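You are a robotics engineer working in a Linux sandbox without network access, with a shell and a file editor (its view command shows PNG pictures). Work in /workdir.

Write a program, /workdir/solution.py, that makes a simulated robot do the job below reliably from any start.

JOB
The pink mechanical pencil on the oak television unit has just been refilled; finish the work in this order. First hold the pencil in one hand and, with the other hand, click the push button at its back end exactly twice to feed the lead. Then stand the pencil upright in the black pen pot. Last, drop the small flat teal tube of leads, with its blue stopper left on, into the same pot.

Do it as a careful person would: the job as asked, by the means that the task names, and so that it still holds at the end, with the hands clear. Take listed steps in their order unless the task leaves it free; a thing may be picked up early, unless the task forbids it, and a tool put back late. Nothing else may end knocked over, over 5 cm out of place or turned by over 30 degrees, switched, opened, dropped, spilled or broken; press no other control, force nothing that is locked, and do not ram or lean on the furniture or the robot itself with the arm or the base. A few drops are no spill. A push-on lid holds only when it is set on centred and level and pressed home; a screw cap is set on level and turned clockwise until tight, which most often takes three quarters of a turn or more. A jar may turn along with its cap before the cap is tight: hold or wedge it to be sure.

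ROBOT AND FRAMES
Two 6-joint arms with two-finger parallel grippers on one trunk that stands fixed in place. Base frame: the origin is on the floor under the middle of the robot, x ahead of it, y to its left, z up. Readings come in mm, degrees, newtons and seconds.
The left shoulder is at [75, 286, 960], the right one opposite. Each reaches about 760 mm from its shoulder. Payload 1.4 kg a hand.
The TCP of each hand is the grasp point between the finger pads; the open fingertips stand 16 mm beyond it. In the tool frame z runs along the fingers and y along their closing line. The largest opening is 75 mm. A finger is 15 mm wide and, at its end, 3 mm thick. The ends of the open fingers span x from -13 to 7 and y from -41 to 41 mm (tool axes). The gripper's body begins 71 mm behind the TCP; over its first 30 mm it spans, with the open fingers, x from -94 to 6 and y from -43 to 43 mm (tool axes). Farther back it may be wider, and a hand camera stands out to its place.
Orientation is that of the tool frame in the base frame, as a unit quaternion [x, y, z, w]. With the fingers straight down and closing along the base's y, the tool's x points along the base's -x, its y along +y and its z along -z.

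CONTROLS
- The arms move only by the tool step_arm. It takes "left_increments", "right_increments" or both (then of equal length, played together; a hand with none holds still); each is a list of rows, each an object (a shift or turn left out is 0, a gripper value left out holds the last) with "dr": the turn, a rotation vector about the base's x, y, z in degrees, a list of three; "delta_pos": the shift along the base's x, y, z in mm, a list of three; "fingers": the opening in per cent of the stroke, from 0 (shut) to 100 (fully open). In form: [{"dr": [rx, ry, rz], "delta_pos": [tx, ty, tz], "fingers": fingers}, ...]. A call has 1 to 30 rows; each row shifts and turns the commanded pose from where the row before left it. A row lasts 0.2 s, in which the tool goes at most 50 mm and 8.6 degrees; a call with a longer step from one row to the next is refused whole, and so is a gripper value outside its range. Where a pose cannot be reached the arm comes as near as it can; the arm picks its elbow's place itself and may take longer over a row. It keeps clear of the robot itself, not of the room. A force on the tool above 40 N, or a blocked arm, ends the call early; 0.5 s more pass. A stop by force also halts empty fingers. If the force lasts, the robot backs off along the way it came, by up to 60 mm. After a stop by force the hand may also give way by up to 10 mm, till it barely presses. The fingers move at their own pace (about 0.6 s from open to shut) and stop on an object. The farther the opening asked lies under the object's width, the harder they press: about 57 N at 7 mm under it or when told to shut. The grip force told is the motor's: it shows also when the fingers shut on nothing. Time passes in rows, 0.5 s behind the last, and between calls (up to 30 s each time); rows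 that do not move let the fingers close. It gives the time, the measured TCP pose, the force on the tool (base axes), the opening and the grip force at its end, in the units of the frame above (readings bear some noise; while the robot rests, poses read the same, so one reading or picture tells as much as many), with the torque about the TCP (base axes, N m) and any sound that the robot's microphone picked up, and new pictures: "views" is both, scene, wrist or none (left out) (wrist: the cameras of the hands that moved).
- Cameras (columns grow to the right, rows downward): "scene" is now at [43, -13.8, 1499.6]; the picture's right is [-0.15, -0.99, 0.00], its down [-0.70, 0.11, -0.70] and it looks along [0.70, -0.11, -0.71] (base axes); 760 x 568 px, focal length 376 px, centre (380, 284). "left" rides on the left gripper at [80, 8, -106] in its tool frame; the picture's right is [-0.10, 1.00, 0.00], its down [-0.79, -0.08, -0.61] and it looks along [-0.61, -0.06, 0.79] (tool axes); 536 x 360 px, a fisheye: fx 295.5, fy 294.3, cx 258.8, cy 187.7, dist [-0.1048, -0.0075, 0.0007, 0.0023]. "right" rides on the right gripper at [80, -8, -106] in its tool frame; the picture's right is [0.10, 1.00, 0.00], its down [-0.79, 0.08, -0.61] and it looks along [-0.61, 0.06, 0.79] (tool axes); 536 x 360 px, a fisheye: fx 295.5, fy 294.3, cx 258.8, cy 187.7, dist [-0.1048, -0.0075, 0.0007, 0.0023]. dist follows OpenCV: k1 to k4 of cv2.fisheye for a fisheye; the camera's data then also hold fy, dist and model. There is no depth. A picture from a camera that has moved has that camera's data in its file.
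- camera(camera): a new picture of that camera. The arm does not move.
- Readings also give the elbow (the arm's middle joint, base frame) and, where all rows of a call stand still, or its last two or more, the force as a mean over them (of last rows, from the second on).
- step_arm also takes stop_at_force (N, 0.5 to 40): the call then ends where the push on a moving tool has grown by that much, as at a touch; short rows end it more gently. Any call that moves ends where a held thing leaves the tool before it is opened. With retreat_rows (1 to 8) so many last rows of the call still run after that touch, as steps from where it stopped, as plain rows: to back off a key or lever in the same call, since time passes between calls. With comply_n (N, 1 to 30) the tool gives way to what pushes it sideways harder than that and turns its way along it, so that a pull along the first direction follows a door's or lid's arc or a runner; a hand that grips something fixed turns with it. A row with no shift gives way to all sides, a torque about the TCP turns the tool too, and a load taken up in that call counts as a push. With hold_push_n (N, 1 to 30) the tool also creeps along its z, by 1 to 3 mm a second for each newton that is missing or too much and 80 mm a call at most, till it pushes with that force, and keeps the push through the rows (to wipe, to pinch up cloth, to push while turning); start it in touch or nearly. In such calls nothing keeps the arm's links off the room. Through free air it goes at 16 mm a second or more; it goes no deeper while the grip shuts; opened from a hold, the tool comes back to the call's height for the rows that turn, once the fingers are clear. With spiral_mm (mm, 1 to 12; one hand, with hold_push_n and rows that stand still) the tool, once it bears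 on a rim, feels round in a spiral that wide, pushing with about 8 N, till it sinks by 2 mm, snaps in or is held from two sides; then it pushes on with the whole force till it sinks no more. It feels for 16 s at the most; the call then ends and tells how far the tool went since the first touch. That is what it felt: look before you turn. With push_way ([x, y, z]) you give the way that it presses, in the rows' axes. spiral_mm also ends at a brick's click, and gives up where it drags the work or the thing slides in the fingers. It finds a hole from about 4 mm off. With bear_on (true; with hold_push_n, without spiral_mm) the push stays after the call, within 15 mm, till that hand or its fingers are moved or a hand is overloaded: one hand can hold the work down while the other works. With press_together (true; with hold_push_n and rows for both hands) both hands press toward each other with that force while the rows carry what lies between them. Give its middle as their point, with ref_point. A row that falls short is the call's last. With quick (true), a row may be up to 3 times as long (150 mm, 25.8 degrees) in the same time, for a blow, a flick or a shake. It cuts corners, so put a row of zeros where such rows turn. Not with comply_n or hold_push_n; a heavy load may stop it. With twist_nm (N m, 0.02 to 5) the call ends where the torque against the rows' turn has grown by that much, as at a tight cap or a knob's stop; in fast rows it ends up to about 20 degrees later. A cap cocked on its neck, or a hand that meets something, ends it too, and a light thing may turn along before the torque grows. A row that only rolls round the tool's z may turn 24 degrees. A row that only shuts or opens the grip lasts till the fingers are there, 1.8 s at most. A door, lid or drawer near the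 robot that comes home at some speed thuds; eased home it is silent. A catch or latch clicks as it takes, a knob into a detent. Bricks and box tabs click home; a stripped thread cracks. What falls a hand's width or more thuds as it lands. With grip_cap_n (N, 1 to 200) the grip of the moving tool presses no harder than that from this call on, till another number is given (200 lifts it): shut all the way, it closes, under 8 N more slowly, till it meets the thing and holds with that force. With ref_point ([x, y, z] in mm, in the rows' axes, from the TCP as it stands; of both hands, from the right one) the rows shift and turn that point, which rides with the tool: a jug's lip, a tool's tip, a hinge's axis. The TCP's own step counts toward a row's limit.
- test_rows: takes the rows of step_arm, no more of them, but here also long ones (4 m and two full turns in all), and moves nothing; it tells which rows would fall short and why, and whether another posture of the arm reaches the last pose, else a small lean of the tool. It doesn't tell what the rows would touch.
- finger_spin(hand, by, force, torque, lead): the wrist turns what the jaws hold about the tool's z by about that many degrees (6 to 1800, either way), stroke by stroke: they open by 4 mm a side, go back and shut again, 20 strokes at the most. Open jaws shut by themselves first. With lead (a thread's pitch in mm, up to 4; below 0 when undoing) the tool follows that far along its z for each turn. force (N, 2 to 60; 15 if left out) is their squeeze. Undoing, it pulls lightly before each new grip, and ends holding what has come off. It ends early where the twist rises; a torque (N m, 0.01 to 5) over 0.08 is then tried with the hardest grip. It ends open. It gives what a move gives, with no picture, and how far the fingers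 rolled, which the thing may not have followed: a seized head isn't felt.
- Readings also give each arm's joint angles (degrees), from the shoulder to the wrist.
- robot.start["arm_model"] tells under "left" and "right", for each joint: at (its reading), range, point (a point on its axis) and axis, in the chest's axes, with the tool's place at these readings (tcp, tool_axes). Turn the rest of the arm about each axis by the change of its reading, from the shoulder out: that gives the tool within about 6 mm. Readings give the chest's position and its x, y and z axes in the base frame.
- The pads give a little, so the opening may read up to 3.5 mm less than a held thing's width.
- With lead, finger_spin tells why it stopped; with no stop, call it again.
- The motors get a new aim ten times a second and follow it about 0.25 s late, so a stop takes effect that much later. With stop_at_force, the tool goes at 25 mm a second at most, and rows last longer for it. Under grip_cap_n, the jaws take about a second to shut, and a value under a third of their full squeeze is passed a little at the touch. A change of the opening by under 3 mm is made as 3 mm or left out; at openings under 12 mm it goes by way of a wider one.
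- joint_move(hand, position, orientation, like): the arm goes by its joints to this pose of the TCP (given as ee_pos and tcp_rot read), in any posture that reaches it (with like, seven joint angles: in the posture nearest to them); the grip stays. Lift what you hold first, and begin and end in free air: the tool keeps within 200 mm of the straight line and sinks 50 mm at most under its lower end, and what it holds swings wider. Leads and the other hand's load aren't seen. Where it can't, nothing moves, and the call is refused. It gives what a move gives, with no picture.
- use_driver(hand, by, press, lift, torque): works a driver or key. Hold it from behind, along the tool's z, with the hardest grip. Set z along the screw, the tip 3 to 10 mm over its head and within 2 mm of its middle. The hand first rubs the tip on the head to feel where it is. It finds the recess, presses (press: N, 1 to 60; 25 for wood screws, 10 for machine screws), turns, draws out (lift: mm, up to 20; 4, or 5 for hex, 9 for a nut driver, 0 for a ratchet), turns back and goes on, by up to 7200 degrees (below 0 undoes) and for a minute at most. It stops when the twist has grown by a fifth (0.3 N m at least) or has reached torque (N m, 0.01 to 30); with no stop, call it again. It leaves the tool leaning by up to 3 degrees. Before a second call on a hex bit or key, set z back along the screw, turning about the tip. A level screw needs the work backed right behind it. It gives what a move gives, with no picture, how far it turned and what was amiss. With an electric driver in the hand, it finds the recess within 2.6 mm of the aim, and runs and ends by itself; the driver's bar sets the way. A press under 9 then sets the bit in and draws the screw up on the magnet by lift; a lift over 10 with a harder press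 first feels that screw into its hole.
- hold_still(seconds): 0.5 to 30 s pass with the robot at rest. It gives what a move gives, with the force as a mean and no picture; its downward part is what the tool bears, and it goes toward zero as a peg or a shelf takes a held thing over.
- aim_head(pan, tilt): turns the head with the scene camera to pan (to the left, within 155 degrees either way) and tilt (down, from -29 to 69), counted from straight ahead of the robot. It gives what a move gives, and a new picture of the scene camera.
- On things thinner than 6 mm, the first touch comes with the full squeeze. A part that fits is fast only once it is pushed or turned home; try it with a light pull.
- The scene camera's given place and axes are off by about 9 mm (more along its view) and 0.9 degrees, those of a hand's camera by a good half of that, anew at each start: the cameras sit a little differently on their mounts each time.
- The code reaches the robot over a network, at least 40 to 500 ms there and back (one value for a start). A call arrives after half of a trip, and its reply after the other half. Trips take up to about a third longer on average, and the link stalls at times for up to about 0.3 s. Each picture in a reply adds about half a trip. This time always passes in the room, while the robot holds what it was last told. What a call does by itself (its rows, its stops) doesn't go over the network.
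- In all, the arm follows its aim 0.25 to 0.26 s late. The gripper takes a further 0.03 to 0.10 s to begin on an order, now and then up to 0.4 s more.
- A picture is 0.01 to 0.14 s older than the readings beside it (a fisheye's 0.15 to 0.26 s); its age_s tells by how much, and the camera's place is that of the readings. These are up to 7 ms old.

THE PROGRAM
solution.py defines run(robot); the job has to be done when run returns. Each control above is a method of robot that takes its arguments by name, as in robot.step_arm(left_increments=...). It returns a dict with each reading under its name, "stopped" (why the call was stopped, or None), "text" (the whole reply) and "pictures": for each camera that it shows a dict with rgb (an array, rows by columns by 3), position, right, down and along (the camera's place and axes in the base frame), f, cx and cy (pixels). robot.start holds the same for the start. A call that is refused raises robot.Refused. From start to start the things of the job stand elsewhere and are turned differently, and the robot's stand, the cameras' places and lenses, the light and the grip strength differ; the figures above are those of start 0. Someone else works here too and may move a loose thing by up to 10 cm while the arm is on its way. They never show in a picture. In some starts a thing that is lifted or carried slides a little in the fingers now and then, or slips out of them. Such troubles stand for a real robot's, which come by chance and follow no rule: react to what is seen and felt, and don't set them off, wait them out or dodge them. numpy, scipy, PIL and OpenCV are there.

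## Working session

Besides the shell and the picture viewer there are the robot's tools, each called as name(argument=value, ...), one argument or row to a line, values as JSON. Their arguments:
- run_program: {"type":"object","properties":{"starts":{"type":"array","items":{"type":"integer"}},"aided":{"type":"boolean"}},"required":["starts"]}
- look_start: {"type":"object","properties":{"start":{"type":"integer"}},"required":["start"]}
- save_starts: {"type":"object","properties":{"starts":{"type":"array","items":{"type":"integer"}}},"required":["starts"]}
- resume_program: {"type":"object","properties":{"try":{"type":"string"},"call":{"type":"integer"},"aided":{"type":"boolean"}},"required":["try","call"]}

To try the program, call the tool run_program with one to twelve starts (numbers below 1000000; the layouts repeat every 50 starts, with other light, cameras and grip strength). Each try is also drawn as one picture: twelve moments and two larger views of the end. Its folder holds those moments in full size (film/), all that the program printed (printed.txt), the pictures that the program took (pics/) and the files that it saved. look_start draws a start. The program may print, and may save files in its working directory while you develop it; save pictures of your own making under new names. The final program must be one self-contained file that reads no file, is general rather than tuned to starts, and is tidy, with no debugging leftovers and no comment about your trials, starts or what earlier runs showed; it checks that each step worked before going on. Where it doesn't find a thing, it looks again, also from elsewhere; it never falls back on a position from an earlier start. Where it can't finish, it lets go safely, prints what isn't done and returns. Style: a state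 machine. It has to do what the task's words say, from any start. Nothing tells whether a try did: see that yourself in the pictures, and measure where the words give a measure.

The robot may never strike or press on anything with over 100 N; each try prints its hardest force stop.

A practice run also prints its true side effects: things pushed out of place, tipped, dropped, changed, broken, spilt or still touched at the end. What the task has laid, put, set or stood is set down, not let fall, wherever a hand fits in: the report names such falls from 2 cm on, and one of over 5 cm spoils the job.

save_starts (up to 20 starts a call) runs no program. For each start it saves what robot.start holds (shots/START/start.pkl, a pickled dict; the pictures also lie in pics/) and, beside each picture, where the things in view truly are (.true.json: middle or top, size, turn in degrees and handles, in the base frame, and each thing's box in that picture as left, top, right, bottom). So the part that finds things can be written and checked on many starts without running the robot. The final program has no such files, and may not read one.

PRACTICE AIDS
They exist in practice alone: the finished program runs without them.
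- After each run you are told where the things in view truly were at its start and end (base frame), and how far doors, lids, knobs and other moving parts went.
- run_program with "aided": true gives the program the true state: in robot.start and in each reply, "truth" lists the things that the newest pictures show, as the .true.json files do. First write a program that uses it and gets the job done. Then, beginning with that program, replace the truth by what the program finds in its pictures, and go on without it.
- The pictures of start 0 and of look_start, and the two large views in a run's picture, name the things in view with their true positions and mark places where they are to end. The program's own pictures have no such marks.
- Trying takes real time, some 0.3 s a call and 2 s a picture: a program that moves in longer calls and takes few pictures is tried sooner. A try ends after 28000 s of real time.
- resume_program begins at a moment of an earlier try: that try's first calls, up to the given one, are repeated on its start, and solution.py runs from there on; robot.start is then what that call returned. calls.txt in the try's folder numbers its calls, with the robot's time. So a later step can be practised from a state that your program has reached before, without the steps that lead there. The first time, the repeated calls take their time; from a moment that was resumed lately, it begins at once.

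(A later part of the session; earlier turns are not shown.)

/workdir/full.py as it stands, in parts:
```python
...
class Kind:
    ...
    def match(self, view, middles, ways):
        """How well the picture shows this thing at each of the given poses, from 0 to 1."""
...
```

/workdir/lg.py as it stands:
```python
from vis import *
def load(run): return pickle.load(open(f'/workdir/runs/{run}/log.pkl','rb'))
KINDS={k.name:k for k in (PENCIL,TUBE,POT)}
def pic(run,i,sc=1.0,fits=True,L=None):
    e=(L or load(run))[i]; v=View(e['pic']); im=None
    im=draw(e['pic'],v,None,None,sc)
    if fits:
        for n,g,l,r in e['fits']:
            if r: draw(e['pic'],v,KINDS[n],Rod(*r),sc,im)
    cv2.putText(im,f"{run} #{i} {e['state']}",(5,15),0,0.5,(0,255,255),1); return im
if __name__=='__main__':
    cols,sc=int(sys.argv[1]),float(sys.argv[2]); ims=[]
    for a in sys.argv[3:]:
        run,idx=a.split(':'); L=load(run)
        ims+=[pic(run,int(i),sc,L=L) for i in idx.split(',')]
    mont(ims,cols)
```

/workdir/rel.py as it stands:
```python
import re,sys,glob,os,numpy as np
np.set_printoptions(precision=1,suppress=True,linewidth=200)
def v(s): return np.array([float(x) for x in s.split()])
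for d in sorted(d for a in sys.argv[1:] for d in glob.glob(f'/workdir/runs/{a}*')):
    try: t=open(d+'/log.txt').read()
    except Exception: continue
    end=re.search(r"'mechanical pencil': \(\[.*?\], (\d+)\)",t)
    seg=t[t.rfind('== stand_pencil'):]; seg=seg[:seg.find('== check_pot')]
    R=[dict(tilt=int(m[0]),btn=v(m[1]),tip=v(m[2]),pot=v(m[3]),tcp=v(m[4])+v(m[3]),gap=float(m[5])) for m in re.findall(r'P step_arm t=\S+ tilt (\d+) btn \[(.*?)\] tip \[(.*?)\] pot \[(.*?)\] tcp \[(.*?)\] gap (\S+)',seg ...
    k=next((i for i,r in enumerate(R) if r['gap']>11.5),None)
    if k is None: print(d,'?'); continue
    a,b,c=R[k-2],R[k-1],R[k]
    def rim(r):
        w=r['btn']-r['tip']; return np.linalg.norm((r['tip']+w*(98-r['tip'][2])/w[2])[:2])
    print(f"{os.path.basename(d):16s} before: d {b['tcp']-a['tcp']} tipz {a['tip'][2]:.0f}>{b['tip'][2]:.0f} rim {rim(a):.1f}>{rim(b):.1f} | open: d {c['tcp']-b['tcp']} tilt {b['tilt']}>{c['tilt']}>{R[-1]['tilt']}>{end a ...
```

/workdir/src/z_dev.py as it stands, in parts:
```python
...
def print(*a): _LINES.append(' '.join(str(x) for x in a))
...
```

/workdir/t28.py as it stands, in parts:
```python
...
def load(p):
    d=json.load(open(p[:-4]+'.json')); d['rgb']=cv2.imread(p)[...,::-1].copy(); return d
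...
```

run_program(
  starts=[320,434,219,204,543320,565533,700004,700020,700034,700019,700008,700033],
  aided=true,
)

```text
start 320: the program ran to its end; ended at 273 s after 140 calls; force stops 0; side effects: none; picture: runs/050_start320/film.png
truly, at the start (base frame, mm): mechanical pencil middle [550.0, -61.0, 716.0], turned 0.0 degrees; pen pot middle [682.0, 339.0, 759.0], turned -122.0 degrees; lead tube middle [550.0, 114.0, 713.0], turned 0.0 degrees
truly, at the end (base frame, mm): mechanical pencil middle [686.0, 367.0, 773.0], turned 178.0 degrees; pink pencil button middle [682.0, 383.0, 839.0], slid to -0.0 (shut 0.0, open 3.0); pen pot middle [690.0, 345.0, 759.0], turned -118.0 degrees; lead tube middle [691.0, 347.0, 734.0], turned -81.0 degrees; lead tube cap middle [661.0, 342.0, 719.0], turned -81.0 degrees; pen middle [550.0, 850.0, 715.0], turned -90.0 degrees; top grey drawer middle [521.0, 740.0, 549.0], slid to 0.0 (shut 0.0, open 400.0)
truly, parts that move: top grey drawer slides from 0 (shut) to 400 (open) mm: 0 at the start, 0 to 0 on the way, 0 at the end; pink pencil button slides from 0 (shut) to 3 (open) mm: -0 at the start, -0 to 3 on the way, -0 at the end; wood door turns from 0 (shut) to 100 (open) degrees: 0 at the start, 0 to 0 on the way, 0 at the end
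The job is done.
END t 273.2 click click

start 434: the program ran to its end; ended at 317 s after 154 calls; force stops 0; side effects: none; picture: runs/050_start434/film.png
truly, at the start (base frame, mm): mechanical pencil middle [550.0, -161.0, 716.0], turned 0.0 degrees; pen pot middle [685.0, 235.0, 759.0], turned 90.0 degrees; lead tube middle [550.0, 14.0, 713.0], turned 0.0 degrees
truly, at the end (base frame, mm): mechanical pencil middle [695.0, 257.0, 773.0], turned 166.0 degrees; pink pencil button middle [699.0, 272.0, 839.0], slid to -0.0 (shut 0.0, open 3.0); pen pot middle [688.0, 235.0, 759.0], turned 92.0 degrees; lead tube middle [690.0, 235.0, 733.0], turned -99.0 degrees; pen middle [450.0, 750.0, 715.0], turned -90.0 degrees; pen middle [550.0, 750.0, 715.0], turned -90.0 degrees; top grey drawer middle [521.0, 640.0, 549.0], slid to 0.0 (shut 0.0, open 400.0); lead tube cap middle [659.0, 240.0, 719.0], turned -99.0 degrees
truly, parts that move: top grey drawer slides from 0 (shut) to 400 (open) mm: 0 at the start, 0 to 0 on the way, 0 at the end; pink pencil button slides from 0 (shut) to 3 (open) mm: -0 at the start, -0 to 3 on the way, -0 at the end; wood door turns from 0 (shut) to 100 (open) degrees: 0 at the start, 0 to 0 on the way, 0 at the end
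The job is done.
END t 316.4 click click

start 219: the program ran to its end; ended at 366 s after 168 calls; force stops 0; side effects: none; picture: runs/050_start219/film.png
truly, at the start (base frame, mm): mechanical pencil middle [550.0, -61.0, 716.0], turned 0.0 degrees; pen pot middle [645.0, 209.0, 759.0], turned 137.0 degrees; lead tube middle [550.0, 114.0, 713.0], turned 0.0 degrees
truly, at the end (base frame, mm): mechanical pencil middle [653.0, 235.0, 773.0], turned 147.0 degrees; pink pencil button middle [655.0, 250.0, 840.0], slid to -0.0 (shut 0.0, open 3.0); pen pot middle [647.0, 212.0, 759.0], turned 138.0 degrees; lead tube middle [648.0, 214.0, 733.0], turned -90.0 degrees; lead tube cap middle [617.0, 215.0, 719.0], turned -90.0 degrees; pen middle [550.0, 850.0, 715.0], turned -90.0 degrees; top grey drawer middle [521.0, 740.0, 549.0], slid to 0.0 (shut 0.0, open 400.0)
truly, parts that move: top grey drawer slides from 0 (shut) to 400 (open) mm: 0 at the start, 0 to 0 on the way, 0 at the end; pink pencil button slides from 0 (shut) to 3 (open) mm: -0 at the start, -0 to 3 on the way, -0 at the end; wood door turns from 0 (shut) to 100 (open) degrees: 0 at the start, 0 to 0 on the way, 0 at the end
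The job is done.
END t 366.0 click click

start 204: the program ran to its end; ended at 271 s after 140 calls; force stops 0; side effects: none; picture: runs/050_start204/film.png
truly, at the start (base frame, mm): mechanical pencil middle [550.0, -61.0, 716.0], turned 0.0 degrees; pen pot middle [682.0, 286.0, 759.0], turned 52.0 degrees; lead tube middle [550.0, 114.0, 713.0], turned 0.0 degrees
truly, at the end (base frame, mm): mechanical pencil middle [694.0, 312.0, 773.0], turned 123.0 degrees; pink pencil button middle [697.0, 326.0, 840.0], slid to -0.0 (shut 0.0, open 3.0); pen pot middle [687.0, 290.0, 759.0], turned 49.0 degrees; lead tube middle [689.0, 291.0, 733.0], turned -86.0 degrees; lead tube cap middle [658.0, 288.0, 719.0], turned -86.0 degrees; top grey drawer middle [521.0, 740.0, 549.0], slid to 0.0 (shut 0.0, open 400.0); pen middle [550.0, 850.0, 715.0], turned -90.0 degrees
truly, parts that move: top grey drawer slides from 0 (shut) to 400 (open) mm: 0 at the start, 0 to 0 on the way, 0 at the end; pink pencil button slides from 0 (shut) to 3 (open) mm: -0 at the start, -0 to 3 on the way, -0 at the end; wood door turns from 0 (shut) to 100 (open) degrees: 0 at the start, 0 to 0 on the way, 0 at the end
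The job is done.
END t 271.2 click click

start 543320: the program ran to its end; ended at 287 s after 140 calls; force stops 0; side effects: none; picture: runs/050_start543320/film.png
truly, at the start (base frame, mm): mechanical pencil middle [550.0, -61.0, 716.0], turned 0.0 degrees; pen pot middle [682.0, 339.0, 759.0], turned -122.0 degrees; lead tube middle [550.0, 114.0, 713.0], turned 0.0 degrees
truly, at the end (base frame, mm): mechanical pencil middle [689.0, 366.0, 773.0], turned 156.0 degrees; pink pencil button middle [692.0, 380.0, 840.0], slid to -0.0 (shut 0.0, open 3.0); pen pot middle [683.0, 344.0, 759.0], turned -126.0 degrees; lead tube middle [684.0, 344.0, 733.0], turned -96.0 degrees; lead tube cap middle [654.0, 347.0, 719.0], turned -96.0 degrees; pen middle [550.0, 850.0, 715.0], turned -90.0 degrees; top grey drawer middle [521.0, 740.0, 549.0], slid to 0.0 (shut 0.0, open 400.0)
truly, parts that move: top grey drawer slides from 0 (shut) to 400 (open) mm: 0 at the start, 0 to 0 on the way, 0 at the end; pink pencil button slides from 0 (shut) to 3 (open) mm: -0 at the start, -0 to 3 on the way, -0 at the end; wood door turns from 0 (shut) to 100 (open) degrees: 0 at the start, 0 to 0 on the way, 0 at the end
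The job is done.
END t 287.1 click click

start 565533: the program ran to its end; ended at 257 s after 130 calls; force stops 0; side effects: none; picture: runs/050_start565533/film.png
truly, at the start (base frame, mm): mechanical pencil middle [550.0, -111.0, 716.0], turned 0.0 degrees; pen pot middle [659.0, 100.0, 759.0], turned -116.0 degrees; lead tube middle [550.0, 64.0, 713.0], turned 0.0 degrees
truly, at the end (base frame, mm): mechanical pencil middle [661.0, 124.0, 773.0], turned 149.0 degrees; pink pencil button middle [663.0, 137.0, 840.0], slid to -0.0 (shut 0.0, open 3.0); pen pot middle [660.0, 100.0, 759.0], turned -117.0 degrees; lead tube middle [662.0, 99.0, 732.0], turned -102.0 degrees; pen middle [450.0, 800.0, 715.0], turned -90.0 degrees; pen middle [550.0, 800.0, 715.0], turned -90.0 degrees; top grey drawer middle [521.0, 690.0, 549.0], slid to 0.0 (shut 0.0, open 400.0)
truly, parts that move: top grey drawer slides from 0 (shut) to 400 (open) mm: 0 at the start, 0 to 0 on the way, 0 at the end; pink pencil button slides from 0 (shut) to 3 (open) mm: -0 at the start, -0 to 3 on the way, -0 at the end; wood door turns from 0 (shut) to 100 (open) degrees: 0 at the start, 0 to 0 on the way, 0 at the end
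The job is done.
END t 256.6 click click

start 700004: the program ran to its end; ended at 262 s after 136 calls; force stops 0; side effects: none; picture: runs/050_start700004/film.png
truly, at the start (base frame, mm): mechanical pencil middle [550.0, -61.0, 716.0], turned 0.0 degrees; pen pot middle [682.0, 286.0, 759.0], turned 52.0 degrees; lead tube middle [550.0, 114.0, 713.0], turned 0.0 degrees
truly, at the end (base frame, mm): mechanical pencil middle [694.0, 297.0, 764.0], turned 168.0 degrees; pink pencil button middle [677.0, 331.0, 821.0], slid to -0.0 (shut 0.0, open 3.0); pen pot middle [688.0, 294.0, 759.0], turned 51.0 degrees; lead tube middle [698.0, 275.0, 752.0], turned -121.0 degrees; lead tube cap middle [682.0, 274.0, 722.0], turned -121.0 degrees; pen middle [550.0, 850.0, 715.0], turned -90.0 degrees; top grey drawer middle [521.0, 740.0, 549.0], slid to 0.0 (shut 0.0, open 400.0)
truly, parts that move: top grey drawer slides from 0 (shut) to 400 (open) mm: 0 at the start, 0 to 0 on the way, 0 at the end; pink pencil button slides from 0 (shut) to 3 (open) mm: -0 at the start, -0 to 3 on the way, -0 at the end; wood door turns from 0 (shut) to 100 (open) degrees: 0 at the start, 0 to 0 on the way, 0 at the end
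The job is done.
END t 262.1 click click

start 700020: the program ran to its end; ended at 265 s after 133 calls; force stops 0; side effects: none; picture: runs/050_start700020/film.png
truly, at the start (base frame, mm): mechanical pencil middle [550.0, -61.0, 716.0], turned 0.0 degrees; pen pot middle [682.0, 339.0, 759.0], turned -122.0 degrees; lead tube middle [550.0, 115.0, 713.0], turned 0.0 degrees
truly, at the end (base frame, mm): mechanical pencil middle [676.0, 367.0, 773.0], turned 176.0 degrees; pink pencil button middle [671.0, 381.0, 840.0], slid to -0.0 (shut 0.0, open 3.0); pen pot middle [684.0, 345.0, 759.0], turned -122.0 degrees; lead tube middle [686.0, 344.0, 732.0], turned -77.0 degrees; lead tube cap middle [656.0, 336.0, 719.0], turned -77.0 degrees; pen middle [550.0, 850.0, 715.0], turned -90.0 degrees; top grey drawer middle [521.0, 740.0, 549.0], slid to 0.0 (shut 0.0, open 400.0)
truly, parts that move: top grey drawer slides from 0 (shut) to 400 (open) mm: 0 at the start, 0 to 0 on the way, 0 at the end; pink pencil button slides from 0 (shut) to 3 (open) mm: -0 at the start, -0 to 3 on the way, -0 at the end; wood door turns from 0 (shut) to 100 (open) degrees: 0 at the start, 0 to 0 on the way, 0 at the end
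The job is done.
END t 265.3 click click

start 700034: the program ran to its end; ended at 390 s after 177 calls; force stops 1, the hardest at 40 N; side effects: none; picture: runs/050_start700034/film.png
truly, at the start (base frame, mm): mechanical pencil middle [550.0, -161.0, 716.0], turned 0.0 degrees; pen pot middle [685.0, 235.0, 759.0], turned 90.0 degrees; lead tube middle [550.0, 14.0, 713.0], turned 0.0 degrees
truly, at the end (base frame, mm): mechanical pencil middle [697.0, 258.0, 773.0], turned -174.0 degrees; pen pot middle [687.0, 237.0, 759.0], turned 92.0 degrees; lead tube middle [689.0, 237.0, 732.0], turned -103.0 degrees; pen middle [450.0, 750.0, 715.0], turned -90.0 degrees; pen middle [550.0, 750.0, 715.0], turned -90.0 degrees; top grey drawer middle [521.0, 640.0, 549.0], slid to 0.0 (shut 0.0, open 400.0); lead tube cap middle [659.0, 244.0, 719.0], turned -103.0 degrees
truly, parts that move: top grey drawer slides from 0 (shut) to 400 (open) mm: 0 at the start, 0 to 0 on the way, 0 at the end; pink pencil button slides from 0 (shut) to 3 (open) mm: -0 at the start, -0 to 3 on the way, -0 at the end; wood door turns from 0 (shut) to 100 (open) degrees: 0 at the start, 0 to 0 on the way, 0 at the end
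Setback: the left arm was stopped: stopped in row 1 (left hand): the force on the tool passed its limit at 40 N (the readings are 
The job is done.
END t 389.7 click click

start 700019: the program ran to its end; ended at 273 s after 142 calls; force stops 0; side effects: none; picture: runs/050_start700019/film.png
truly, at the start (base frame, mm): mechanical pencil middle [550.0, -61.0, 716.0], turned 0.0 degrees; pen pot middle [645.0, 209.0, 759.0], turned 137.0 degrees; lead tube middle [550.0, 114.0, 713.0], turned 0.0 degrees
truly, at the end (base frame, mm): mechanical pencil middle [652.0, 235.0, 773.0], turned 144.0 degrees; pink pencil button middle [655.0, 249.0, 840.0], slid to -0.0 (shut 0.0, open 3.0); pen pot middle [646.0, 212.0, 759.0], turned 136.0 degrees; lead tube middle [644.0, 211.0, 731.0], turned 92.0 degrees; top grey drawer middle [521.0, 740.0, 549.0], slid to 0.0 (shut 0.0, open 400.0); pen middle [550.0, 850.0, 715.0], turned -90.0 degrees
truly, parts that move: top grey drawer slides from 0 (shut) to 400 (open) mm: 0 at the start, 0 to 0 on the way, 0 at the end; pink pencil button slides from 0 (shut) to 3 (open) mm: -0 at the start, -0 to 3 on the way, -0 at the end; wood door turns from 0 (shut) to 100 (open) degrees: 0 at the start, 0 to 0 on the way, 0 at the end
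The job is done.
END t 272.6 click click

start 700008: the program ran to its end; ended at 301 s after 142 calls; force stops 0; side effects: none; picture: runs/050_start700008/film.png
truly, at the start (base frame, mm): mechanical pencil middle [550.0, -111.0, 716.0], turned 0.0 degrees; pen pot middle [639.0, 108.0, 759.0], turned 123.0 degrees; lead tube middle [550.0, 64.0, 713.0], turned 0.0 degrees
truly, at the end (base frame, mm): mechanical pencil middle [651.0, 138.0, 774.0], turned 154.0 degrees; pink pencil button middle [654.0, 150.0, 840.0], slid to -0.0 (shut 0.0, open 3.0); pen pot middle [643.0, 115.0, 759.0], turned 120.0 degrees; lead tube middle [645.0, 114.0, 732.0], turned -105.0 degrees; pen middle [450.0, 800.0, 715.0], turned -90.0 degrees; pen middle [550.0, 800.0, 715.0], turned -90.0 degrees; top grey drawer middle [521.0, 690.0, 549.0], slid to 0.0 (shut 0.0, open 400.0)
truly, parts that move: top grey drawer slides from 0 (shut) to 400 (open) mm: 0 at the start, 0 to 0 on the way, 0 at the end; pink pencil button slides from 0 (shut) to 3 (open) mm: -0 at the start, -0 to 3 on the way, -0 at the end; wood door turns from 0 (shut) to 100 (open) degrees: 0 at the start, 0 to 0 on the way, 0 at the end
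The job is done.
END t 300.9 click click

start 700033: the program ran to its end; ended at 283 s after 131 calls; force stops 0; side effects: none; picture: runs/050_start700033/film.png
truly, at the start (base frame, mm): mechanical pencil middle [550.0, -111.0, 716.0], turned 0.0 degrees; pen pot middle [659.0, 100.0, 759.0], turned -116.0 degrees; lead tube middle [550.0, 64.0, 713.0], turned 0.0 degrees
truly, at the end (base frame, mm): mechanical pencil middle [658.0, 124.0, 773.0], turned 157.0 degrees; pink pencil button middle [660.0, 138.0, 840.0], slid to -0.0 (shut 0.0, open 3.0); pen pot middle [659.0, 100.0, 759.0], turned -116.0 degrees; lead tube middle [661.0, 100.0, 734.0], turned -80.0 degrees; pen middle [450.0, 800.0, 715.0], turned -90.0 degrees; pen middle [550.0, 800.0, 715.0], turned -90.0 degrees; top grey drawer middle [521.0, 690.0, 549.0], slid to 0.0 (shut 0.0, open 400.0)
truly, parts that move: top grey drawer slides from 0 (shut) to 400 (open) mm: 0 at the start, 0 to 0 on the way, 0 at the end; pink pencil button slides from 0 (shut) to 3 (open) mm: -0 at the start, -0 to 3 on the way, -0 at the end; wood door turns from 0 (shut) to 100 (open) degrees: 0 at the start, 0 to 0 on the way, 0 at the end
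The job is done.
END t 282.4 click click
```

```bash
cd /workdir && python3 alpha.py 050; python3 rel.py 050
```

```text
050_start204       dip lean f/t  0.063  0.188 | tilt 12->12 tip f/t   4.8  10.1 rim f   8.4 lean f  0.038 alpha   -5 side   -0   90
050_start219       dip lean f/t  0.010  0.207 | tilt 13->13 tip f/t   0.7  10.4 rim f   0.2 lean f -0.005 alpha   -2 side  -11   79
050_start320       dip lean f/t  0.069  0.218 | tilt 14->14 tip f/t   2.9   7.2 rim f   6.8 lean f  0.040 alpha   -3 side   24  114
050_start434       dip lean f/t  0.054  0.221 | tilt 13->13 tip f/t   2.3   9.4 rim f   6.3 lean f  0.042 alpha   -1 side   -6   84
050_start543320    dip lean f/t  0.083  0.196 | tilt 12->12 tip f/t   4.0   9.1 rim f  10.8 lean f  0.071 alpha   -1 side    6   96
050_start565533    dip lean f/t  0.025  0.177 | tilt 12->12 tip f/t  -1.2  12.1 rim f   2.4 lean f  0.038 alpha    6 side    0   90
050_start700004    dip lean f/t  0.025  0.203 | tilt 34->34 tip f/t  19.2 -28.0 rim f  -7.8 lean f -0.239 alpha  -10 side   -0   90
050_start700008    dip lean f/t  0.010  0.187 | tilt 11->11 tip f/t   1.9  13.3 rim f   0.5 lean f -0.015 alpha   -6 side  -17   73
050_start700019    dip lean f/t  0.012  0.197 | tilt 12->12 tip f/t   1.5  11.6 rim f   1.3 lean f -0.002 alpha   -3 side  -11   79
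050_start700020    dip lean f/t  0.047  0.199 | tilt 13->13 tip f/t  -0.1  10.0 rim f   2.7 lean f  0.030 alpha    3 side   24  114
050_start700033    dip lean f/t  0.025  0.201 | tilt 13->13 tip f/t  -2.5  11.4 rim f  -0.1 lean f  0.025 alpha    7 side    0   90
050_start700034    dip lean f/t  0.055  0.207 | tilt 13->13 tip f/t   6.2   9.1 rim f   8.9 lean f  0.029 alpha   -9 side   -6   84
050_start204     before: d [ 0.2 -0.6  1. ] tipz 5>5 rim 30.5>30.5 | open: d [-1.1  0.2 -4.4] tilt 13>12>12>12 pot [5. 4.]
050_start219     before: d [ 0.1 -0.4  0.6] tipz 5>4 rim 31.5>31.4 | open: d [ 0.3  0.6 -0.1] tilt 13>13>13>13 pot [2. 3.]
050_start320     before: d [1.  0.6 0.3] tipz 5>5 rim 30.9>31.3 | open: d [-0.2  0.2 -0.2] tilt 14>14>14>14 pot [8. 6.]
050_start434     before: d [ 0.9 -0.4  1.3] tipz 5>4 rim 30.6>31.1 | open: d [-2.4 -0.4 -6.5] tilt 13>13>13>13 pot [3. 0.]
050_start543320  before: d [ 0.3 -0.1  0.6] tipz 5>5 rim 31.1>30.8 | open: d [-0.5 -0.1 -3.8] tilt 13>12>12>12 pot [1. 5.]
050_start565533  before: d [ 0.9 -0.4  0.2] tipz 5>4 rim 29.7>29.8 | open: d [ 0.   0.  -0.1] tilt 11>12>12>12 pot [1. 0.]
050_start700004  before: d [ 0.8 -0.1  0.9] tipz 5>5 rim 30.7>30.6 | open: d [-0.6  0.8 -3.1] tilt 13>34>34>34 pot [6. 8.]
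050_start700008  before: d [ 0.1 -0.4  0.3] tipz 4>4 rim 30.7>30.7 | open: d [ 0.5  0.2 -0.1] tilt 11>11>11>11 pot [4. 7.]
050_start700019  before: d [ 0.3 -0.2  0.7] tipz 5>5 rim 31.1>31.1 | open: d [0.1 0.1 0. ] tilt 12>12>12>12 pot [1. 3.]
050_start700020  before: d [1.6 0.5 0.8] tipz 5>4 rim 30.9>31.5 | open: d [-0.1 -0.1 -0.4] tilt 13>13>13>13 pot [2. 6.]
050_start700033  before: d [ 0.  -0.1  0.5] tipz 5>5 rim 31.6>31.6 | open: d [ 0.   0.  -0.1] tilt 13>13>13>13 pot [0. 0.]
050_start700034  before: d [-0.5 -0.7  0. ] tipz 5>6 rim 30.9>30.8 | open: d [ 1.   0.4 -0.5] tilt 13>13>13>13 pot [2. 2.]
```

```bash
cd /workdir && grep -n -B14 -A8 "Setback" runs/050_start700034/log.txt | cut -c1-200 | head -50; echo; awk '/== stand_pencil/{f=1} /== check_pot/{f=0} f' runs/050_start700004/log.txt | grep -E ' P step|push' | tail -10 | cut -c3-170
```

```text
91-      P step_arm t=183.5 tilt 15 btn [-10.  29. 343.] tip [  7.4  -2.4 208.7] pot [685. 235. 710.] tcp [-14.   25.7 338.4] gap 9.0 F [-8.4, 0.1, -3.5]
92-  swing left at [ 671.   260.7 1048.4] trail [ 0.5  4.3 -5. ] gap 9.0 q [ 3 44 42 41 92 22]
93-      P step_arm t=186.2 tilt 13 btn [ -2.  29. 258.] tip [ -2.   -2.6 122.6] pot [685. 235. 710.] tcp [ -6.7  25.5 252.6] gap 9.0 F [-4.0, -0.2, -0.4]
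94-  swing left at [678.3 260.5 962.6] trail [-1.   2.6 -6.6] gap 9.0 q [ 2 52 44 39 91 22]
95-      P camera t=None tilt 13 btn [ -2.  29. 258.] tip [ -2.   -2.6 122.6] pot [685. 235. 710.] tcp [ -6.7  25.5 252.6] gap 9.0 F None
96-    see#23 left pencil [83 83 83 83 83 51] end [682.7 266.8 981.9] way [  7 -24 -97] err [ 5.5  1.9 15.5] tool [-18.   -0.  -10.5] [68  0 73]
97-  find_entry -> {'mark': 139, 'offset': array([  4. ,  14.8, -93.7]), 'way': array([ 0. , -0.2, -1. ]), 'fingers': array([ 1. , -0.1,  0. ])}
98-      P step_arm t=190.3 tilt 14 btn [-19.  27. 248.] tip [-38.4  -3.  113.7] pot [685. 235. 710.] tcp [ -4.5  26.4 287.4] gap 9.0 F [-19.7, 0.0, -7.0]
99-  swing left at [680.5 261.4 997.4] trail [-0.6  3.3 -6.8] gap 9.0 q [ 0 59 23 52 76  5]
100-   !! stops so far: 1, the hardest at 40 N
101-   !! stopped in row 1 (left hand): the force on the tool passed its limit at 40 N (the readings are from after the stop); the commanded pose is now the measured one
102-      P step_arm t=191.3 tilt 13 btn [-15.  27. 254.] tip [-30.8  -2.8 119.1] pot [685. 235. 710.] tcp [-11.1  26.  255.7] gap 9.0 F [10.7, 0.5, 1.7]
103-   !! stops so far: 1, the hardest at 40 N
104-      P hold_still t=192.7 tilt 13 btn [-12.  27. 252.] tip [-27.8  -2.8 117.1] pot [685. 235. 710.] tcp [-11.2  25.8 251.5] gap 9.0 F [11.5, 1.1, 2.1]
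105:Setback: the left arm was stopped: stopped in row 1 (left hand): the force on the tool passed its limit at 40 N (the readings are from after the stop); the commanded pose is now the measured one.
106-== recover t=192.7 clicks 2
107-   !! stops so far: 1, the hardest at 40 N
108-  set_fingers right at [ 291.9 -432.5  977.6] trail [-2.  -2.5 -1.6] gap 35.6 q [-30  -5 109  61  90   0]
109-   !! stops so far: 1, the hardest at 40 N
110-  slide right at [ 286.7 -428.3 1003.5] trail [-1.6 -2.4  2.9] gap 35.6 q [-30  -6 104  67  90   0]
111-== survey t=196.7 clicks 2
112-   !! stops so far: 1, the hardest at 40 N
113-  swing left at [ 669.4  260.9 1017. ] trail [ 0.6 -0.1  2.8] gap 9.0 q [ 0 56 23 54 76  5]

    P step_arm t=173.5 tilt 13 btn [  9.  39. 141.] tip [ 7.3 11.1  4.8] pot [685. 293. 710.] tcp [  5.8  36.2 130.3] gap 8.9 F [-0.7, -0.7, 2.2]
push left at [690.8 329.2 840.3] trail [-1.5  4.6 -9.4] gap 8.9 q [-6 60 56 20 77  2]
    P step_arm t=174.7 tilt 13 btn [  8.  39. 141.] tip [6.3 9.4 5.2] pot [687. 294. 710.] tcp [  5.   35.2 129.7] gap 8.9 F [-3.1, -1.0, 3.0]
push left at [692.  329.2 839.7] trail [ -2.7   4.6 -12.8] gap 8.9 q [-6 60 56 19 77  2]
    P step_arm t=175.9 tilt 13 btn [  8.  39. 141.] tip [8.  9.4 5.2] pot [687. 294. 710.] tcp [  5.2  35.3 129.5] gap 8.9 F [-1.8, -0.9, 3.7]
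push left at [692.2 329.3 839.5] trail [ -2.9   4.5 -16.6] gap 8.9 q [-6 60 56 19 77  2]
    P step_arm t=176.9 tilt 13 btn [  8.  39. 141.] tip [6.3 9.4 5.2] pot [688. 294. 710.] tcp [  5.   35.2 130.4] gap 8.9 F [-0.5, -1.3, 2.0]
    P step_arm t=178.5 tilt 34 btn [-14.  42. 120.] tip [ 19.2 -28.    4.6] pot [688. 294. 710.] tcp [  4.4  36.  127.3] gap 37.9 F [2.1, -0.5, 0.8]
    P step_arm t=181.1 tilt 34 btn [-14.  42. 120.] tip [ 19.2 -28.    4.6] pot [688. 294. 710.] tcp [ -8.9  41.1 148.4] gap 37.9 F [6.3, 0.5, -0.1]
    P step_arm t=183.9 tilt 34 btn [-14.  42. 120.] tip [ 19.2 -28.    4.6] pot [688. 294. 710.] tcp [-58.2  50.3 208.9] gap 37.9 F [5.9, 0.8, -0.2]
```

```bash
cd /workdir && ls runs/050_start700034/film; sed -n 84,91p runs/050_start700034/log.txt | cut -c1-200; sed -n 113,150p runs/050_start700034/log.txt | grep -v 'stops so far' | cut -c1-180; grep -l "force on the tool" runs/0[3-5]*/log.txt runs/0[3-5]*/printed.txt
```

```text
00_0s.png
01_24s.png
02_41s.png
03_62s.png
04_89s.png
05_119s.png
06_167s.png
07_208s.png
08_249s.png
09_276s.png
10_320s.png
11_390s.png
  swing left at [577.2 246.1 898.7] trail [-1.5  3.1 -5.3] gap 9.0 q [ 6 35 82 28 90  0]
      P camera t=None tilt 11 btn [-98.   9. 198.] tip [-126.3   14.3   62. ] pot [685. 235. 710.] tcp [-107.8   11.1  188.7] gap 9.0 F None
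    see#22 left pencil [84 84 84 84 51 50] end [584.9 245.3 918. ] way [-13   2 -99] err [ 4.1 -0.4  9.6] tool [-17.5  -0.1 -11.2] [68  0 73]
    see#22 left pen pot [48 48 19 16 15 15] end [690.9 233.5 824.3] way [   7   -4 -100] err [ 9.2 -3.5 16.5] tool [-50.   -1.2 126.9] [52 -3 85]
  find_entry -> {'mark': 139, 'offset': array([ -2.2,  12.9, -93.7]), 'way': array([ 0.1, -0.2, -1. ]), 'fingers': array([1. , 0.2, 0. ])}
      P step_arm t=180.0 tilt 4 btn [-96.   9. 265.] tip [-104.8   12.5  126.3] pot [685. 235. 710.] tcp [-103.7   10.2  257.6] gap 9.0 F [4.5, -0.5, -1.0]
  swing left at [581.3 245.2 967.6] trail [-0.8  1.5  6.7] gap 9.0 q [ 6 27 81 28 90  0]
      P step_arm t=183.5 tilt 15 btn [-10.  29. 343.] tip [  7.4  -2.4 208.7] pot [685. 235. 710.] tcp [-14.   25.7 338.4] gap 9.0 F [-8.4, 0.1, -3.5]
  swing left at [ 669.4  260.9 1017. ] trail [ 0.6 -0.1  2.8] gap 9.0 q [ 0 56 23 54 76  5]
  swing left at [416.8 504.1 872.5] trail [-5.   1.6 -3.4] gap 9.0 q [-30  24 100  35  90   0]
  swing right at [ 293.3 -432.8  974.1] trail [-1.9 -2.5 -4.6] gap 35.6 q [-30  -5 110  61  90   0]
    see#24 scene pen pot [40 40 40 40 40 40] end [688.6 237.3 806. ] way [   1    1 -100] err [ 4.2  2.7 -2. ]
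    see#24 scene tube of leads [38 17 17 17 17 16] end [547.3 -19.  713.3] way [  3 100   0] err [-1.4  6.5  0.3]
== choose t=208.5 clicks 2
== stand_pencil t=208.5 clicks 2
      P step_arm t=215.0 tilt 10 btn [-96.  16. 203.] tip [-122.2   19.5   66.5] pot [685. 235. 710.] tcp [-106.    14.8  193.6] gap 9.0 F [-5.5, 0.4, -0.5]
  swing left at [579.  249.8 903.6] trail [ 0.1 -2.5 -6.4] gap 9.0 q [ 6 34 82 27 90  0]
      P camera t=None tilt 10 btn [-96.  16. 203.] tip [-122.2   19.5   66.5] pot [685. 235. 710.] tcp [-106.    14.8  193.6] gap 9.0 F None
    see#25 left pencil [83 83 83 83 83 83] end [587.4 249.2 922.8] way [-11   1 -99] err [ 4.7 -2.9 10.3] tool [-18.1   0.1 -10.5] [68  0 73]
    see#25 left pen pot [50 50 50 50 28 28] end [690.3 229.5 824.9] way [   8   -3 -100] err [ 9.2 -6.9 17. ] tool [-44.2  -9.9 130.2] [52 -2 85]
  find_entry -> {'mark': 139, 'offset': array([  5.3,  15.9, -93.7]), 'way': array([ 0. , -0.2, -1. ]), 'fingers': array([ 1. , -0.1,  0. ])}
      P step_arm t=219.5 tilt 2 btn [-93.  15. 274.] tip [-98.3  16.8 135.1] pot [685. 235. 710.] tcp [-100.3   14.3  267.2] gap 9.0 F [3.9, 0.2, -1.0]
  swing left at [584.7 249.3 977.2] trail [-2.3 -0.8  4.6] gap 9.0 q [ 6 26 81 28 90  0]
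      P step_arm t=223.6 tilt 12 btn [ -8.  23. 334.] tip [  0.7  -4.9 198.1] pot [685. 235. 710.] tcp [ -6.4  22.6 342.8] gap 9.0 F [-10.0, -0.8, -4.9]
  swing left at [ 678.6  257.6 1052.8] trail [-1.4  1.5 -6. ] gap 9.0 q [ 0 52 27 48 77  5]
      P step_arm t=226.2 tilt 12 btn [  2.  23. 256.] tip [ -6.7  -4.9 120.1] pot [685. 235. 710.] tcp [  1.1  22.7 252.4] gap 9.0 F [5.0, -1.0, 2.5]
  swing left at [686.1 257.7 962.4] trail [-2.2  1.4 -4.8] gap 9.0 q [ 0 59 30 46 77  5]
      P camera t=None tilt 12 btn [  2.  23. 255.] tip [ -6.8  -5.2 119.2] pot [685. 235. 710.] tcp [  1.1  22.7 252.4] gap 9.0 F None
    see#26 left pencil [84 83 83 83 83 51] end [691.  261.8 982.4] way [  2 -22 -98] err [10.6  2.6 18.3] tool [-17.7   0.1 -11.3] [68  0 74]
  find_entry -> {'mark': 139, 'offset': array([  5.3,  15.9, -93.7]), 'way': array([ 0. , -0.2, -1. ]), 'fingers': array([ 1. , -0.1,  0. ])}
      P step_arm t=229.4 tilt 12 btn [  1.  23. 258.] tip [ -7.8  -5.2 122.2] pot [685. 235. 710.] tcp [  0.8  22.9 255.3] gap 9.0 F [-3.1, -0.6, -1.4]
  swing left at [685.8 257.9 965.3] trail [-0.7  1.6 -7. ] gap 9.0 q [ 0 59 29 47 77  4]
      P step_arm t=232.1 tilt 12 btn [  7.  25. 229.] tip [-1.7 -2.9 93.1] pot [685. 235. 710.] tcp [  0.6  24.1 224.1] gap 9.0 F [7.1, -0.2, 0.5]
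      P step_arm t=234.0 tilt 12 btn [  5.  24. 229.] tip [-3.8 -4.2 93.2] pot [685. 235. 710.] tcp [ -1.   21.7 223.7] gap 9.0 F [-8.9, 0.5, -1.4]
      P step_arm t=235.9 tilt 12 btn [  6.  24. 225.] tip [-2.7 -3.9 89.1] pot [685. 235. 710.] tcp [ -0.3  24.4 219.4] gap 9.0 F [1.6, -0.5, 2.5]
runs/050_start700034/log.txt
runs/050_start700034/printed.txt
```

View /workdir/runs/050_start700034/film.png

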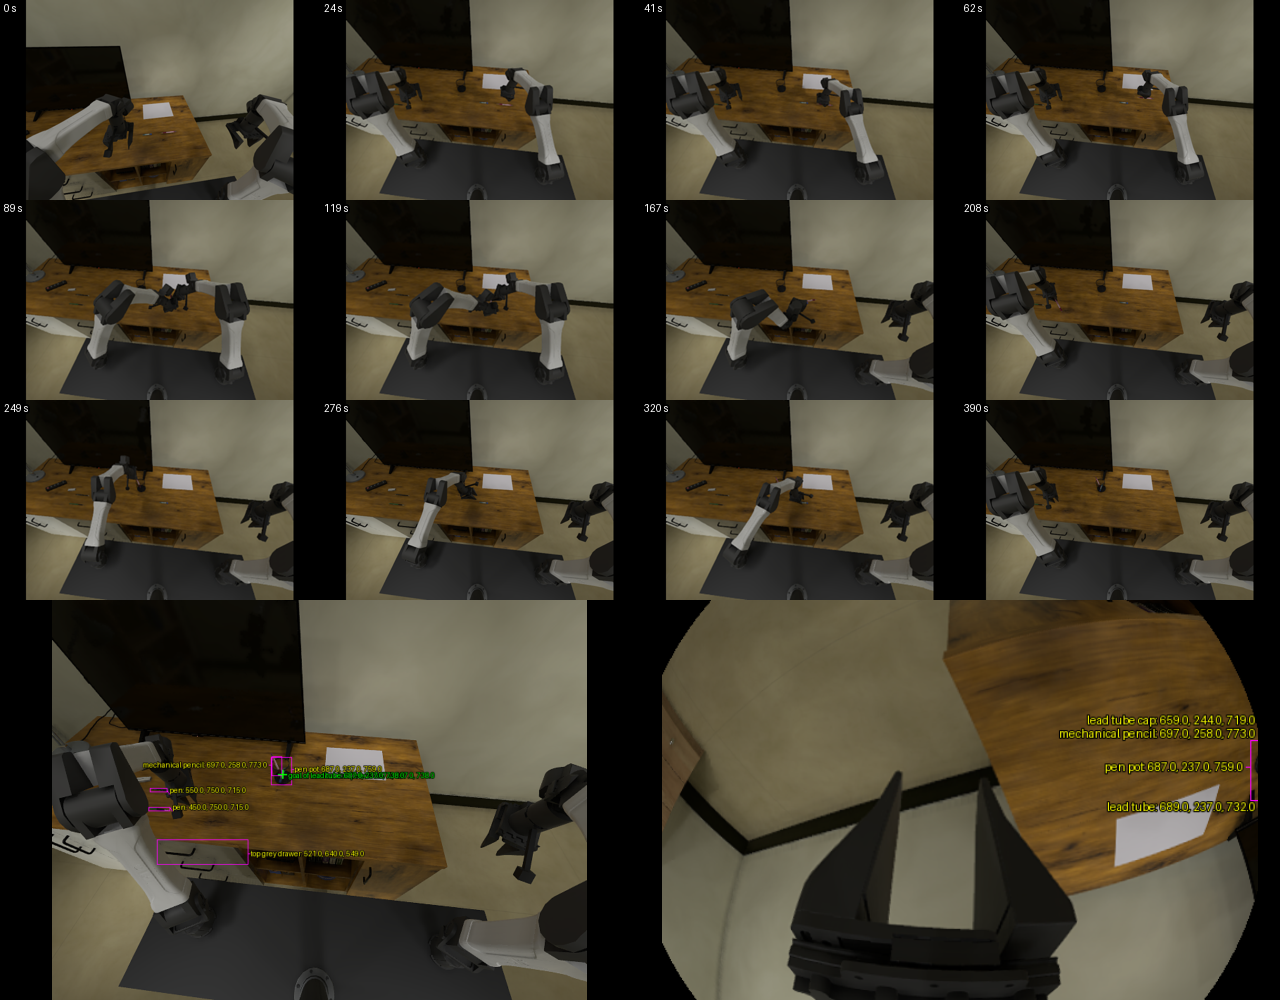

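```bash
cd /workdir && python3 - <<'P'
import re,glob,os,pickle,numpy as np
np.set_printoptions(precision=1,suppress=True,linewidth=200)
def v(s): return np.array([float(x) for x in s.split()])
f=sorted(glob.glob('shots/*/start.pkl'))[0]; m=pickle.load(open(f,'rb'))['arm_model']['left']; print(m['range'],m['at'])
rows=[]; mins=[]
for p in sorted(glob.glob('runs/0[2-5]*/log.txt')):
    q={}; last=None; st=''; lo={}
    for l in open(p):
        if l.startswith('=='): st=l.split()[1]
        a=re.match(r'  (\w+) (left|right) at \[(.*?)\].* q \[(.*?)\]',l)
        if a:
            q[a[2]]=v(a[4]); k=(st,a[2]); lo[k]=min(lo.get(k,999),q[a[2]][2])
            if last and a[2]=='left' and q['left'][2]<36 and last[2]<11 and st=='stand_pencil': rows.append((q['left'][2],os.path.dirname(p)[5:],'P',q['left'],last[0],last[1]))
            last=None
        a=re.search(r'P step_arm .*btn \[(.*?)\].*tcp \[(.*?)\] gap (\S+) F (.*)',l)
        if a: last=(v(a[1])-v(a[2]),a[4],float(a[3]))
        a=re.match(r'    see#\d+ (left|right) (pencil|tube of leads|pen pot) .* err \[(.*?)\]',l)
        if a and a[1] in q and q[a[1]][2]<33: rows.append((q[a[1]][2],os.path.dirname(p)[5:],a[1]+' '+a[2]+' '+st,q[a[1]],v(a[3]),''))
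    mins+=[(e,os.path.dirname(p)[5:],k) for k,e in lo.items() if e<31]
for r in sorted(rows,key=lambda r:r[0])[:26]: print(*r[1:])
print(len(glob.glob('runs/0[2-5]*/log.txt')),sorted(mins)[:30])
P
```

```text
[[-148.0, 173.0], [-88.0, 118.0], [0.0, 0.0], [2.0, 175.0], [-88.0, 88.0], [2.0, 178.0], [-118.0, 118.0]] [42.81, 14.26, 0.0, 83.85, 81.54, 90.12, 42.53]
050_start543320 P [-8. 64. 20. 53. 80.  3.] [ 3.3  3.1 13.6] [-3.3, -0.8, -0.8]
045_start733 left pencil stand_pencil [15. 62. 23. 51. 91. 20.] [5.6 0.3 5.6] 
049_start543320 P [-9. 59. 23. 51. 79.  3.] [-1.6  2.1 14.4] [-9.0, -0.9, -2.3]
050_start700034 P [ 0. 59. 23. 52. 76.  5.] [-14.5   0.6 -39.4] [-19.7, 0.0, -7.0]
049_start208 P [12. 59. 24. 54. 79.  2.] [-5.7  2.3 21.8] [4.0, -1.5, 1.9]
049_start320 P [-9. 62. 24. 50. 78.  3.] [-0.1  3.3 13.8] [1.2, -0.7, 0.7]
050_start434 P [ 0. 56. 24. 51. 76.  5.] [ -9.1  -0.3 -27.2] [8.9, -0.4, 0.1]
032_start383 left pencil stand_pencil [15. 63. 25. 53. 93. 20.] [ 6.2 -1.2  5.8] 
049_start320 P [-9. 58. 25. 49. 78.  3.] [-1.5  2.7 13.7] [1.4, -0.1, -0.1]
050_start434 P [ 0. 60. 25. 48. 76.  4.] [-5.9 -0.6  0. ] [-11.2, 0.3, -2.6]
050_start434 left pencil stand_pencil [ 0. 60. 25. 48. 76.  4.] [16.4  1.7 20.1] 
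048_start434 P [-2. 61. 26. 48. 72.  6.] [-4.1  1.7  1.9] [4.2, 0.5, 1.2]
048_start434 left pencil stand_pencil [-2. 61. 26. 48. 72.  6.] [14.4  3.4 19.7] 
048_start434 P [-2. 61. 26. 48. 72.  6.] [-3.1  1.5  0.8] [9.1, 0.3, 1.9]
049_start208 P [13. 62. 26. 52. 79.  3.] [-4.3  5.4 22.4] [-3.3, 2.0, -0.5]
049_start208 left pencil stand_pencil [13. 62. 26. 52. 79.  3.] [ 6.3 -0.4 -5.7] 
049_start543320 P [-9. 62. 26. 49. 79.  3.] [-0.2  3.7 13.9] [2.7, 0.6, 0.9]
050_start204 P [-4. 60. 27. 50. 79.  3.] [2.8 2.6 5.4] [-10.6, 0.1, -3.1]
050_start700034 P [ 0. 52. 27. 48. 77.  5.] [-1.6  0.4 -8.8] [-10.0, -0.8, -4.9]
028_start320 left pencil stand_pencil [-6. 59. 28. 53. 94. 18.] [5.6 3.2 6.5] 
049_start208 P [12. 61. 28. 51. 79.  3.] [-5.   3.  22.1] [-0.2, -0.4, -0.7]
050_start700019 left tube of leads fetch [ 26.  72.  28.  75.  92. -65.] [ 0.9 -7.4  0.5] 
032_start381 left tube of leads fetch [ 27.  72.  29.  75.  91. 105.] [ 1.6 -7.   6.1] 
047_start532217 left tube of leads fetch [ 41.  75.  29.  71. 102. -74.] [  0.6 -11.2   2.8] 
048_start208 P [11. 61. 29. 51. 75.  3.] [-2.5  4.1 22.8] [-2.9, -0.6, -0.4]
048_start208 left pencil stand_pencil [11. 61. 29. 51. 75.  3.] [ 5.9  1.6 -6.3] 
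140 [(np.float64(20.0), '048_start543320', ('drop_tube', 'left')), (np.float64(20.0), '050_start543320', ('stand_pencil', 'left')), (np.float64(21.0), '027_start314', ('recover', 'left')), (np.float64(23.0), '032_start383', ('stand_pencil', 'left')), (np.float64(23.0), '045_start733', ('stand_pencil', 'left')), (np.float64(23.0), '049_start543320', ('stand_pencil', 'left')), (np.float64(23.0), '050_start700034', ('stand_pencil', 'left')), (np.float64(23.0), '050_start700034', ('survey', 'left')), (np.float64(24.0), '037_start204', ('stand_pencil', 'left')), (np.float64(24.0), '049_start208', ('stand_pencil', 'left')), (np.float64(24.0), '049_start320', ('stand_pencil', 'left')), (np.float64(24.0), '050_start434', ('stand_pencil', 'left')), (np.float64(25.0), '034_start445', ('stand_pencil', 'left')), (np.float64(26.0), '047_start532217', ('fetch', 'left')), (np.float64(26.0), '048_start434', ('stand_pencil', 'left')), (np.float64(27.0), '050_start204', ('stand_pencil', 'left')), (np.float64(27.0), '050_start700019', ('fetch', 'left')), (np.float64(28.0), '028_start320', ('stand_pencil', 'left')), (np.float64(28.0), '032_start381', ('fetch', 'left')), (np.float64(28.0), '049_start543320', ('drop_tube', 'left')), (np.float64(29.0), '034_start440', ('drop_tube', 'left')), (np.float64(29.0), '045_start534', ('stand_pencil', 'left')), (np.float64(29.0), '048_start208', ('stand_pencil', 'left')), (np.float64(30.0), '045_start933', ('stand_pencil', 'left')), (np.float64(30.0), '048_start204', ('drop_tube', 'left')), (np.float64(30.0), '049_start204', ('stand_pencil', 'left'))]
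```

```bash
cd /workdir && grep -E ' (175.9|176.9|178.5) s' runs/050_start700004/calls.txt; grep -E ' (173.9|174.9|176.5) s' runs/049_start204/calls.txt; grep -E ' (185.9|187.1|188.8) s' runs/049_start543320/calls.txt; grep -E ' (169.7|170.7|172.1) s' runs/047_start565533/calls.txt; cat > t_rel.py <<'P'
import numpy as np
def show(o):
    N={t['name']:t for t in o.get('truth',[])}
    try:
        pot=np.array(N['pen pot']['centre'],float)-[0,0,49]; b=np.array(N['pink pencil button']['handles'][0],float); c=np.array(N['mechanical pencil']['centre'],float); w=(c-b)/np.linalg.norm(c-b)
        print(o['left_finger_gap'],N['mechanical pencil'].get('tilt'),b-pot,(b+139*w-pot).round(),(np.array(o['left_ee_pos'])-pot).round(1))
    except KeyError as e: print('no',e)
def run(robot):
    for g,n in ((13,4),(38,3)):
        show(robot.step_arm(left_increments=[{'fingers':100*g/75}]+[{'delta_pos':[0,0,0]}]*n,grip_cap_n=200))
P
cp t_rel.py solution.py
```

```text
89 175.9 s step_arm
90 176.9 s step_arm
91 178.5 s step_arm
89 173.9 s step_arm
90 174.9 s step_arm
91 176.5 s step_arm
88 185.9 s step_arm
89 187.1 s step_arm
90 188.8 s step_arm
85 169.7 s step_arm
86 170.7 s step_arm
87 172.1 s step_arm
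```

resume_program(
  try="050_start700004",
  call=90,
  aided=true,
)

```text
start 700004: the program ran to its end; ended at 180 s after 2 calls; force stops 0; side effects: none; picture: runs/051_start700004/film.png
truly, at the start (base frame, mm): mechanical pencil middle [550.0, -61.0, 716.0], turned 0.0 degrees; pen pot middle [682.0, 286.0, 759.0], turned 52.0 degrees; lead tube middle [550.0, 114.0, 713.0], turned 0.0 degrees
truly, at the end (base frame, mm): mechanical pencil middle [694.0, 297.0, 764.0], turned 167.0 degrees; pen pot middle [688.0, 294.0, 759.0], turned 51.0 degrees; lead tube middle [550.0, 114.0, 713.0], turned 0.0 degrees; lead tube cap middle [550.0, 80.0, 713.0], turned 0.0 degrees; paper sheet middle [830.0, -5.0, 710.0], its own corners [[721.0, 141.0, 710.0], [728.0, -156.0, 710.0], [938.0, -150.0, 710.0], [931.0, 147.0, 710.0]], 100% lying open; book middle [492.0, 170.0, 487.0], turned -90.0 degrees; book middle [492.0, 134.0, 487.0], turned -90.0 degrees
truly, parts that move: top grey drawer slides from 0 (shut) to 400 (open) mm: 0 at the start, 0 to 0 on the way, 0 at the end; wood door turns from 0 (shut) to 100 (open) degrees: 0 at the start, 0 to 0 on the way, 0 at the end
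no 'pink pencil button'
no 'pink pencil button'
```

resume_program(
  try="049_start204",
  call=90,
  aided=true,
)

```text
start 204: the program ran to its end; ended at 178 s after 2 calls; force stops 0; side effects: none; picture: runs/052_start204/film.png
truly, at the start (base frame, mm): mechanical pencil middle [550.0, -61.0, 716.0], turned 0.0 degrees; pen pot middle [682.0, 286.0, 759.0], turned 52.0 degrees; lead tube middle [550.0, 114.0, 713.0], turned 0.0 degrees
truly, at the end (base frame, mm): mechanical pencil middle [691.0, 286.0, 763.0], turned 166.0 degrees; pen pot middle [692.0, 287.0, 759.0], turned 55.0 degrees; lead tube middle [550.0, 114.0, 713.0], turned 0.0 degrees; lead tube cap middle [550.0, 80.0, 713.0], turned 0.0 degrees; paper sheet middle [830.0, -5.0, 710.0], its own corners [[721.0, 141.0, 710.0], [728.0, -156.0, 710.0], [938.0, -150.0, 710.0], [931.0, 147.0, 710.0]], 100% lying open; book middle [492.0, 170.0, 487.0], turned -90.0 degrees; book middle [492.0, 134.0, 487.0], turned -90.0 degrees
truly, parts that move: top grey drawer slides from 0 (shut) to 400 (open) mm: 0 at the start, 0 to 0 on the way, 0 at the end; wood door turns from 0 (shut) to 100 (open) degrees: 0 at the start, 0 to 0 on the way, 0 at the end
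no 'pink pencil button'
no 'pink pencil button'
```

resume_program(
  try="049_start543320",
  call=89,
  aided=true,
)

```text
start 543320: the program ran to its end; ended at 191 s after 2 calls; force stops 0; side effects: none; picture: runs/053_start543320/film.png
truly, at the start (base frame, mm): mechanical pencil middle [550.0, -61.0, 716.0], turned 0.0 degrees; pen pot middle [682.0, 339.0, 759.0], turned -122.0 degrees; lead tube middle [550.0, 114.0, 713.0], turned 0.0 degrees
truly, at the end (base frame, mm): mechanical pencil middle [684.0, 348.0, 764.0], turned -128.0 degrees; pen pot middle [683.0, 349.0, 759.0], turned -127.0 degrees; lead tube middle [550.0, 114.0, 713.0], turned 0.0 degrees; lead tube cap middle [550.0, 80.0, 713.0], turned 0.0 degrees; paper sheet middle [830.0, -5.0, 710.0], its own corners [[721.0, 141.0, 710.0], [728.0, -156.0, 710.0], [938.0, -150.0, 710.0], [931.0, 147.0, 710.0]], 100% lying open; television middle [926.0, 737.0, 1012.0], turned -90.0 degrees
truly, parts that move: top grey drawer slides from 0 (shut) to 400 (open) mm: 0 at the start, 0 to 0 on the way, 0 at the end; wood door turns from 0 (shut) to 100 (open) degrees: 0 at the start, 0 to 0 on the way, 0 at the end
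no 'pink pencil button'
no 'pink pencil button'
```

resume_program(
  try="047_start565533",
  call=86,
  aided=true,
)

```text
start 565533: the program ran to its end; ended at 174 s after 2 calls; force stops 0; side effects: none; picture: runs/054_start565533/film.png
truly, at the start (base frame, mm): mechanical pencil middle [550.0, -111.0, 716.0], turned 0.0 degrees; pen pot middle [659.0, 100.0, 759.0], turned -116.0 degrees; lead tube middle [550.0, 64.0, 713.0], turned 0.0 degrees
truly, at the end (base frame, mm): mechanical pencil middle [656.0, 125.0, 773.0], turned -156.0 degrees; pen pot middle [660.0, 102.0, 759.0], turned -115.0 degrees; lead tube middle [550.0, 64.0, 713.0], turned 0.0 degrees; lead tube cap middle [550.0, 30.0, 713.0], turned 0.0 degrees; paper sheet middle [829.0, -55.0, 710.0], its own corners [[721.0, 91.0, 710.0], [728.0, -206.0, 710.0], [938.0, -200.0, 710.0], [931.0, 97.0, 710.0]], 100% lying open; book middle [492.0, 120.0, 487.0], turned -90.0 degrees; book middle [492.0, 84.0, 487.0], turned -90.0 degrees; book middle [492.0, 48.0, 487.0], turned -90.0 degrees; book middle [492.0, 12.0, 487.0], turned -90.0 degrees; book middle [492.0, -24.0, 487.0], turned -90.0 degrees
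truly, parts that move: top grey drawer slides from 0 (shut) to 400 (open) mm: 0 at the start, 0 to 0 on the way, 0 at the end; wood door turns from 0 (shut) to 100 (open) degrees: 0 at the start, 0 to 0 on the way, 0 at the end
no 'pink pencil button'
no 'pink pencil button'
```

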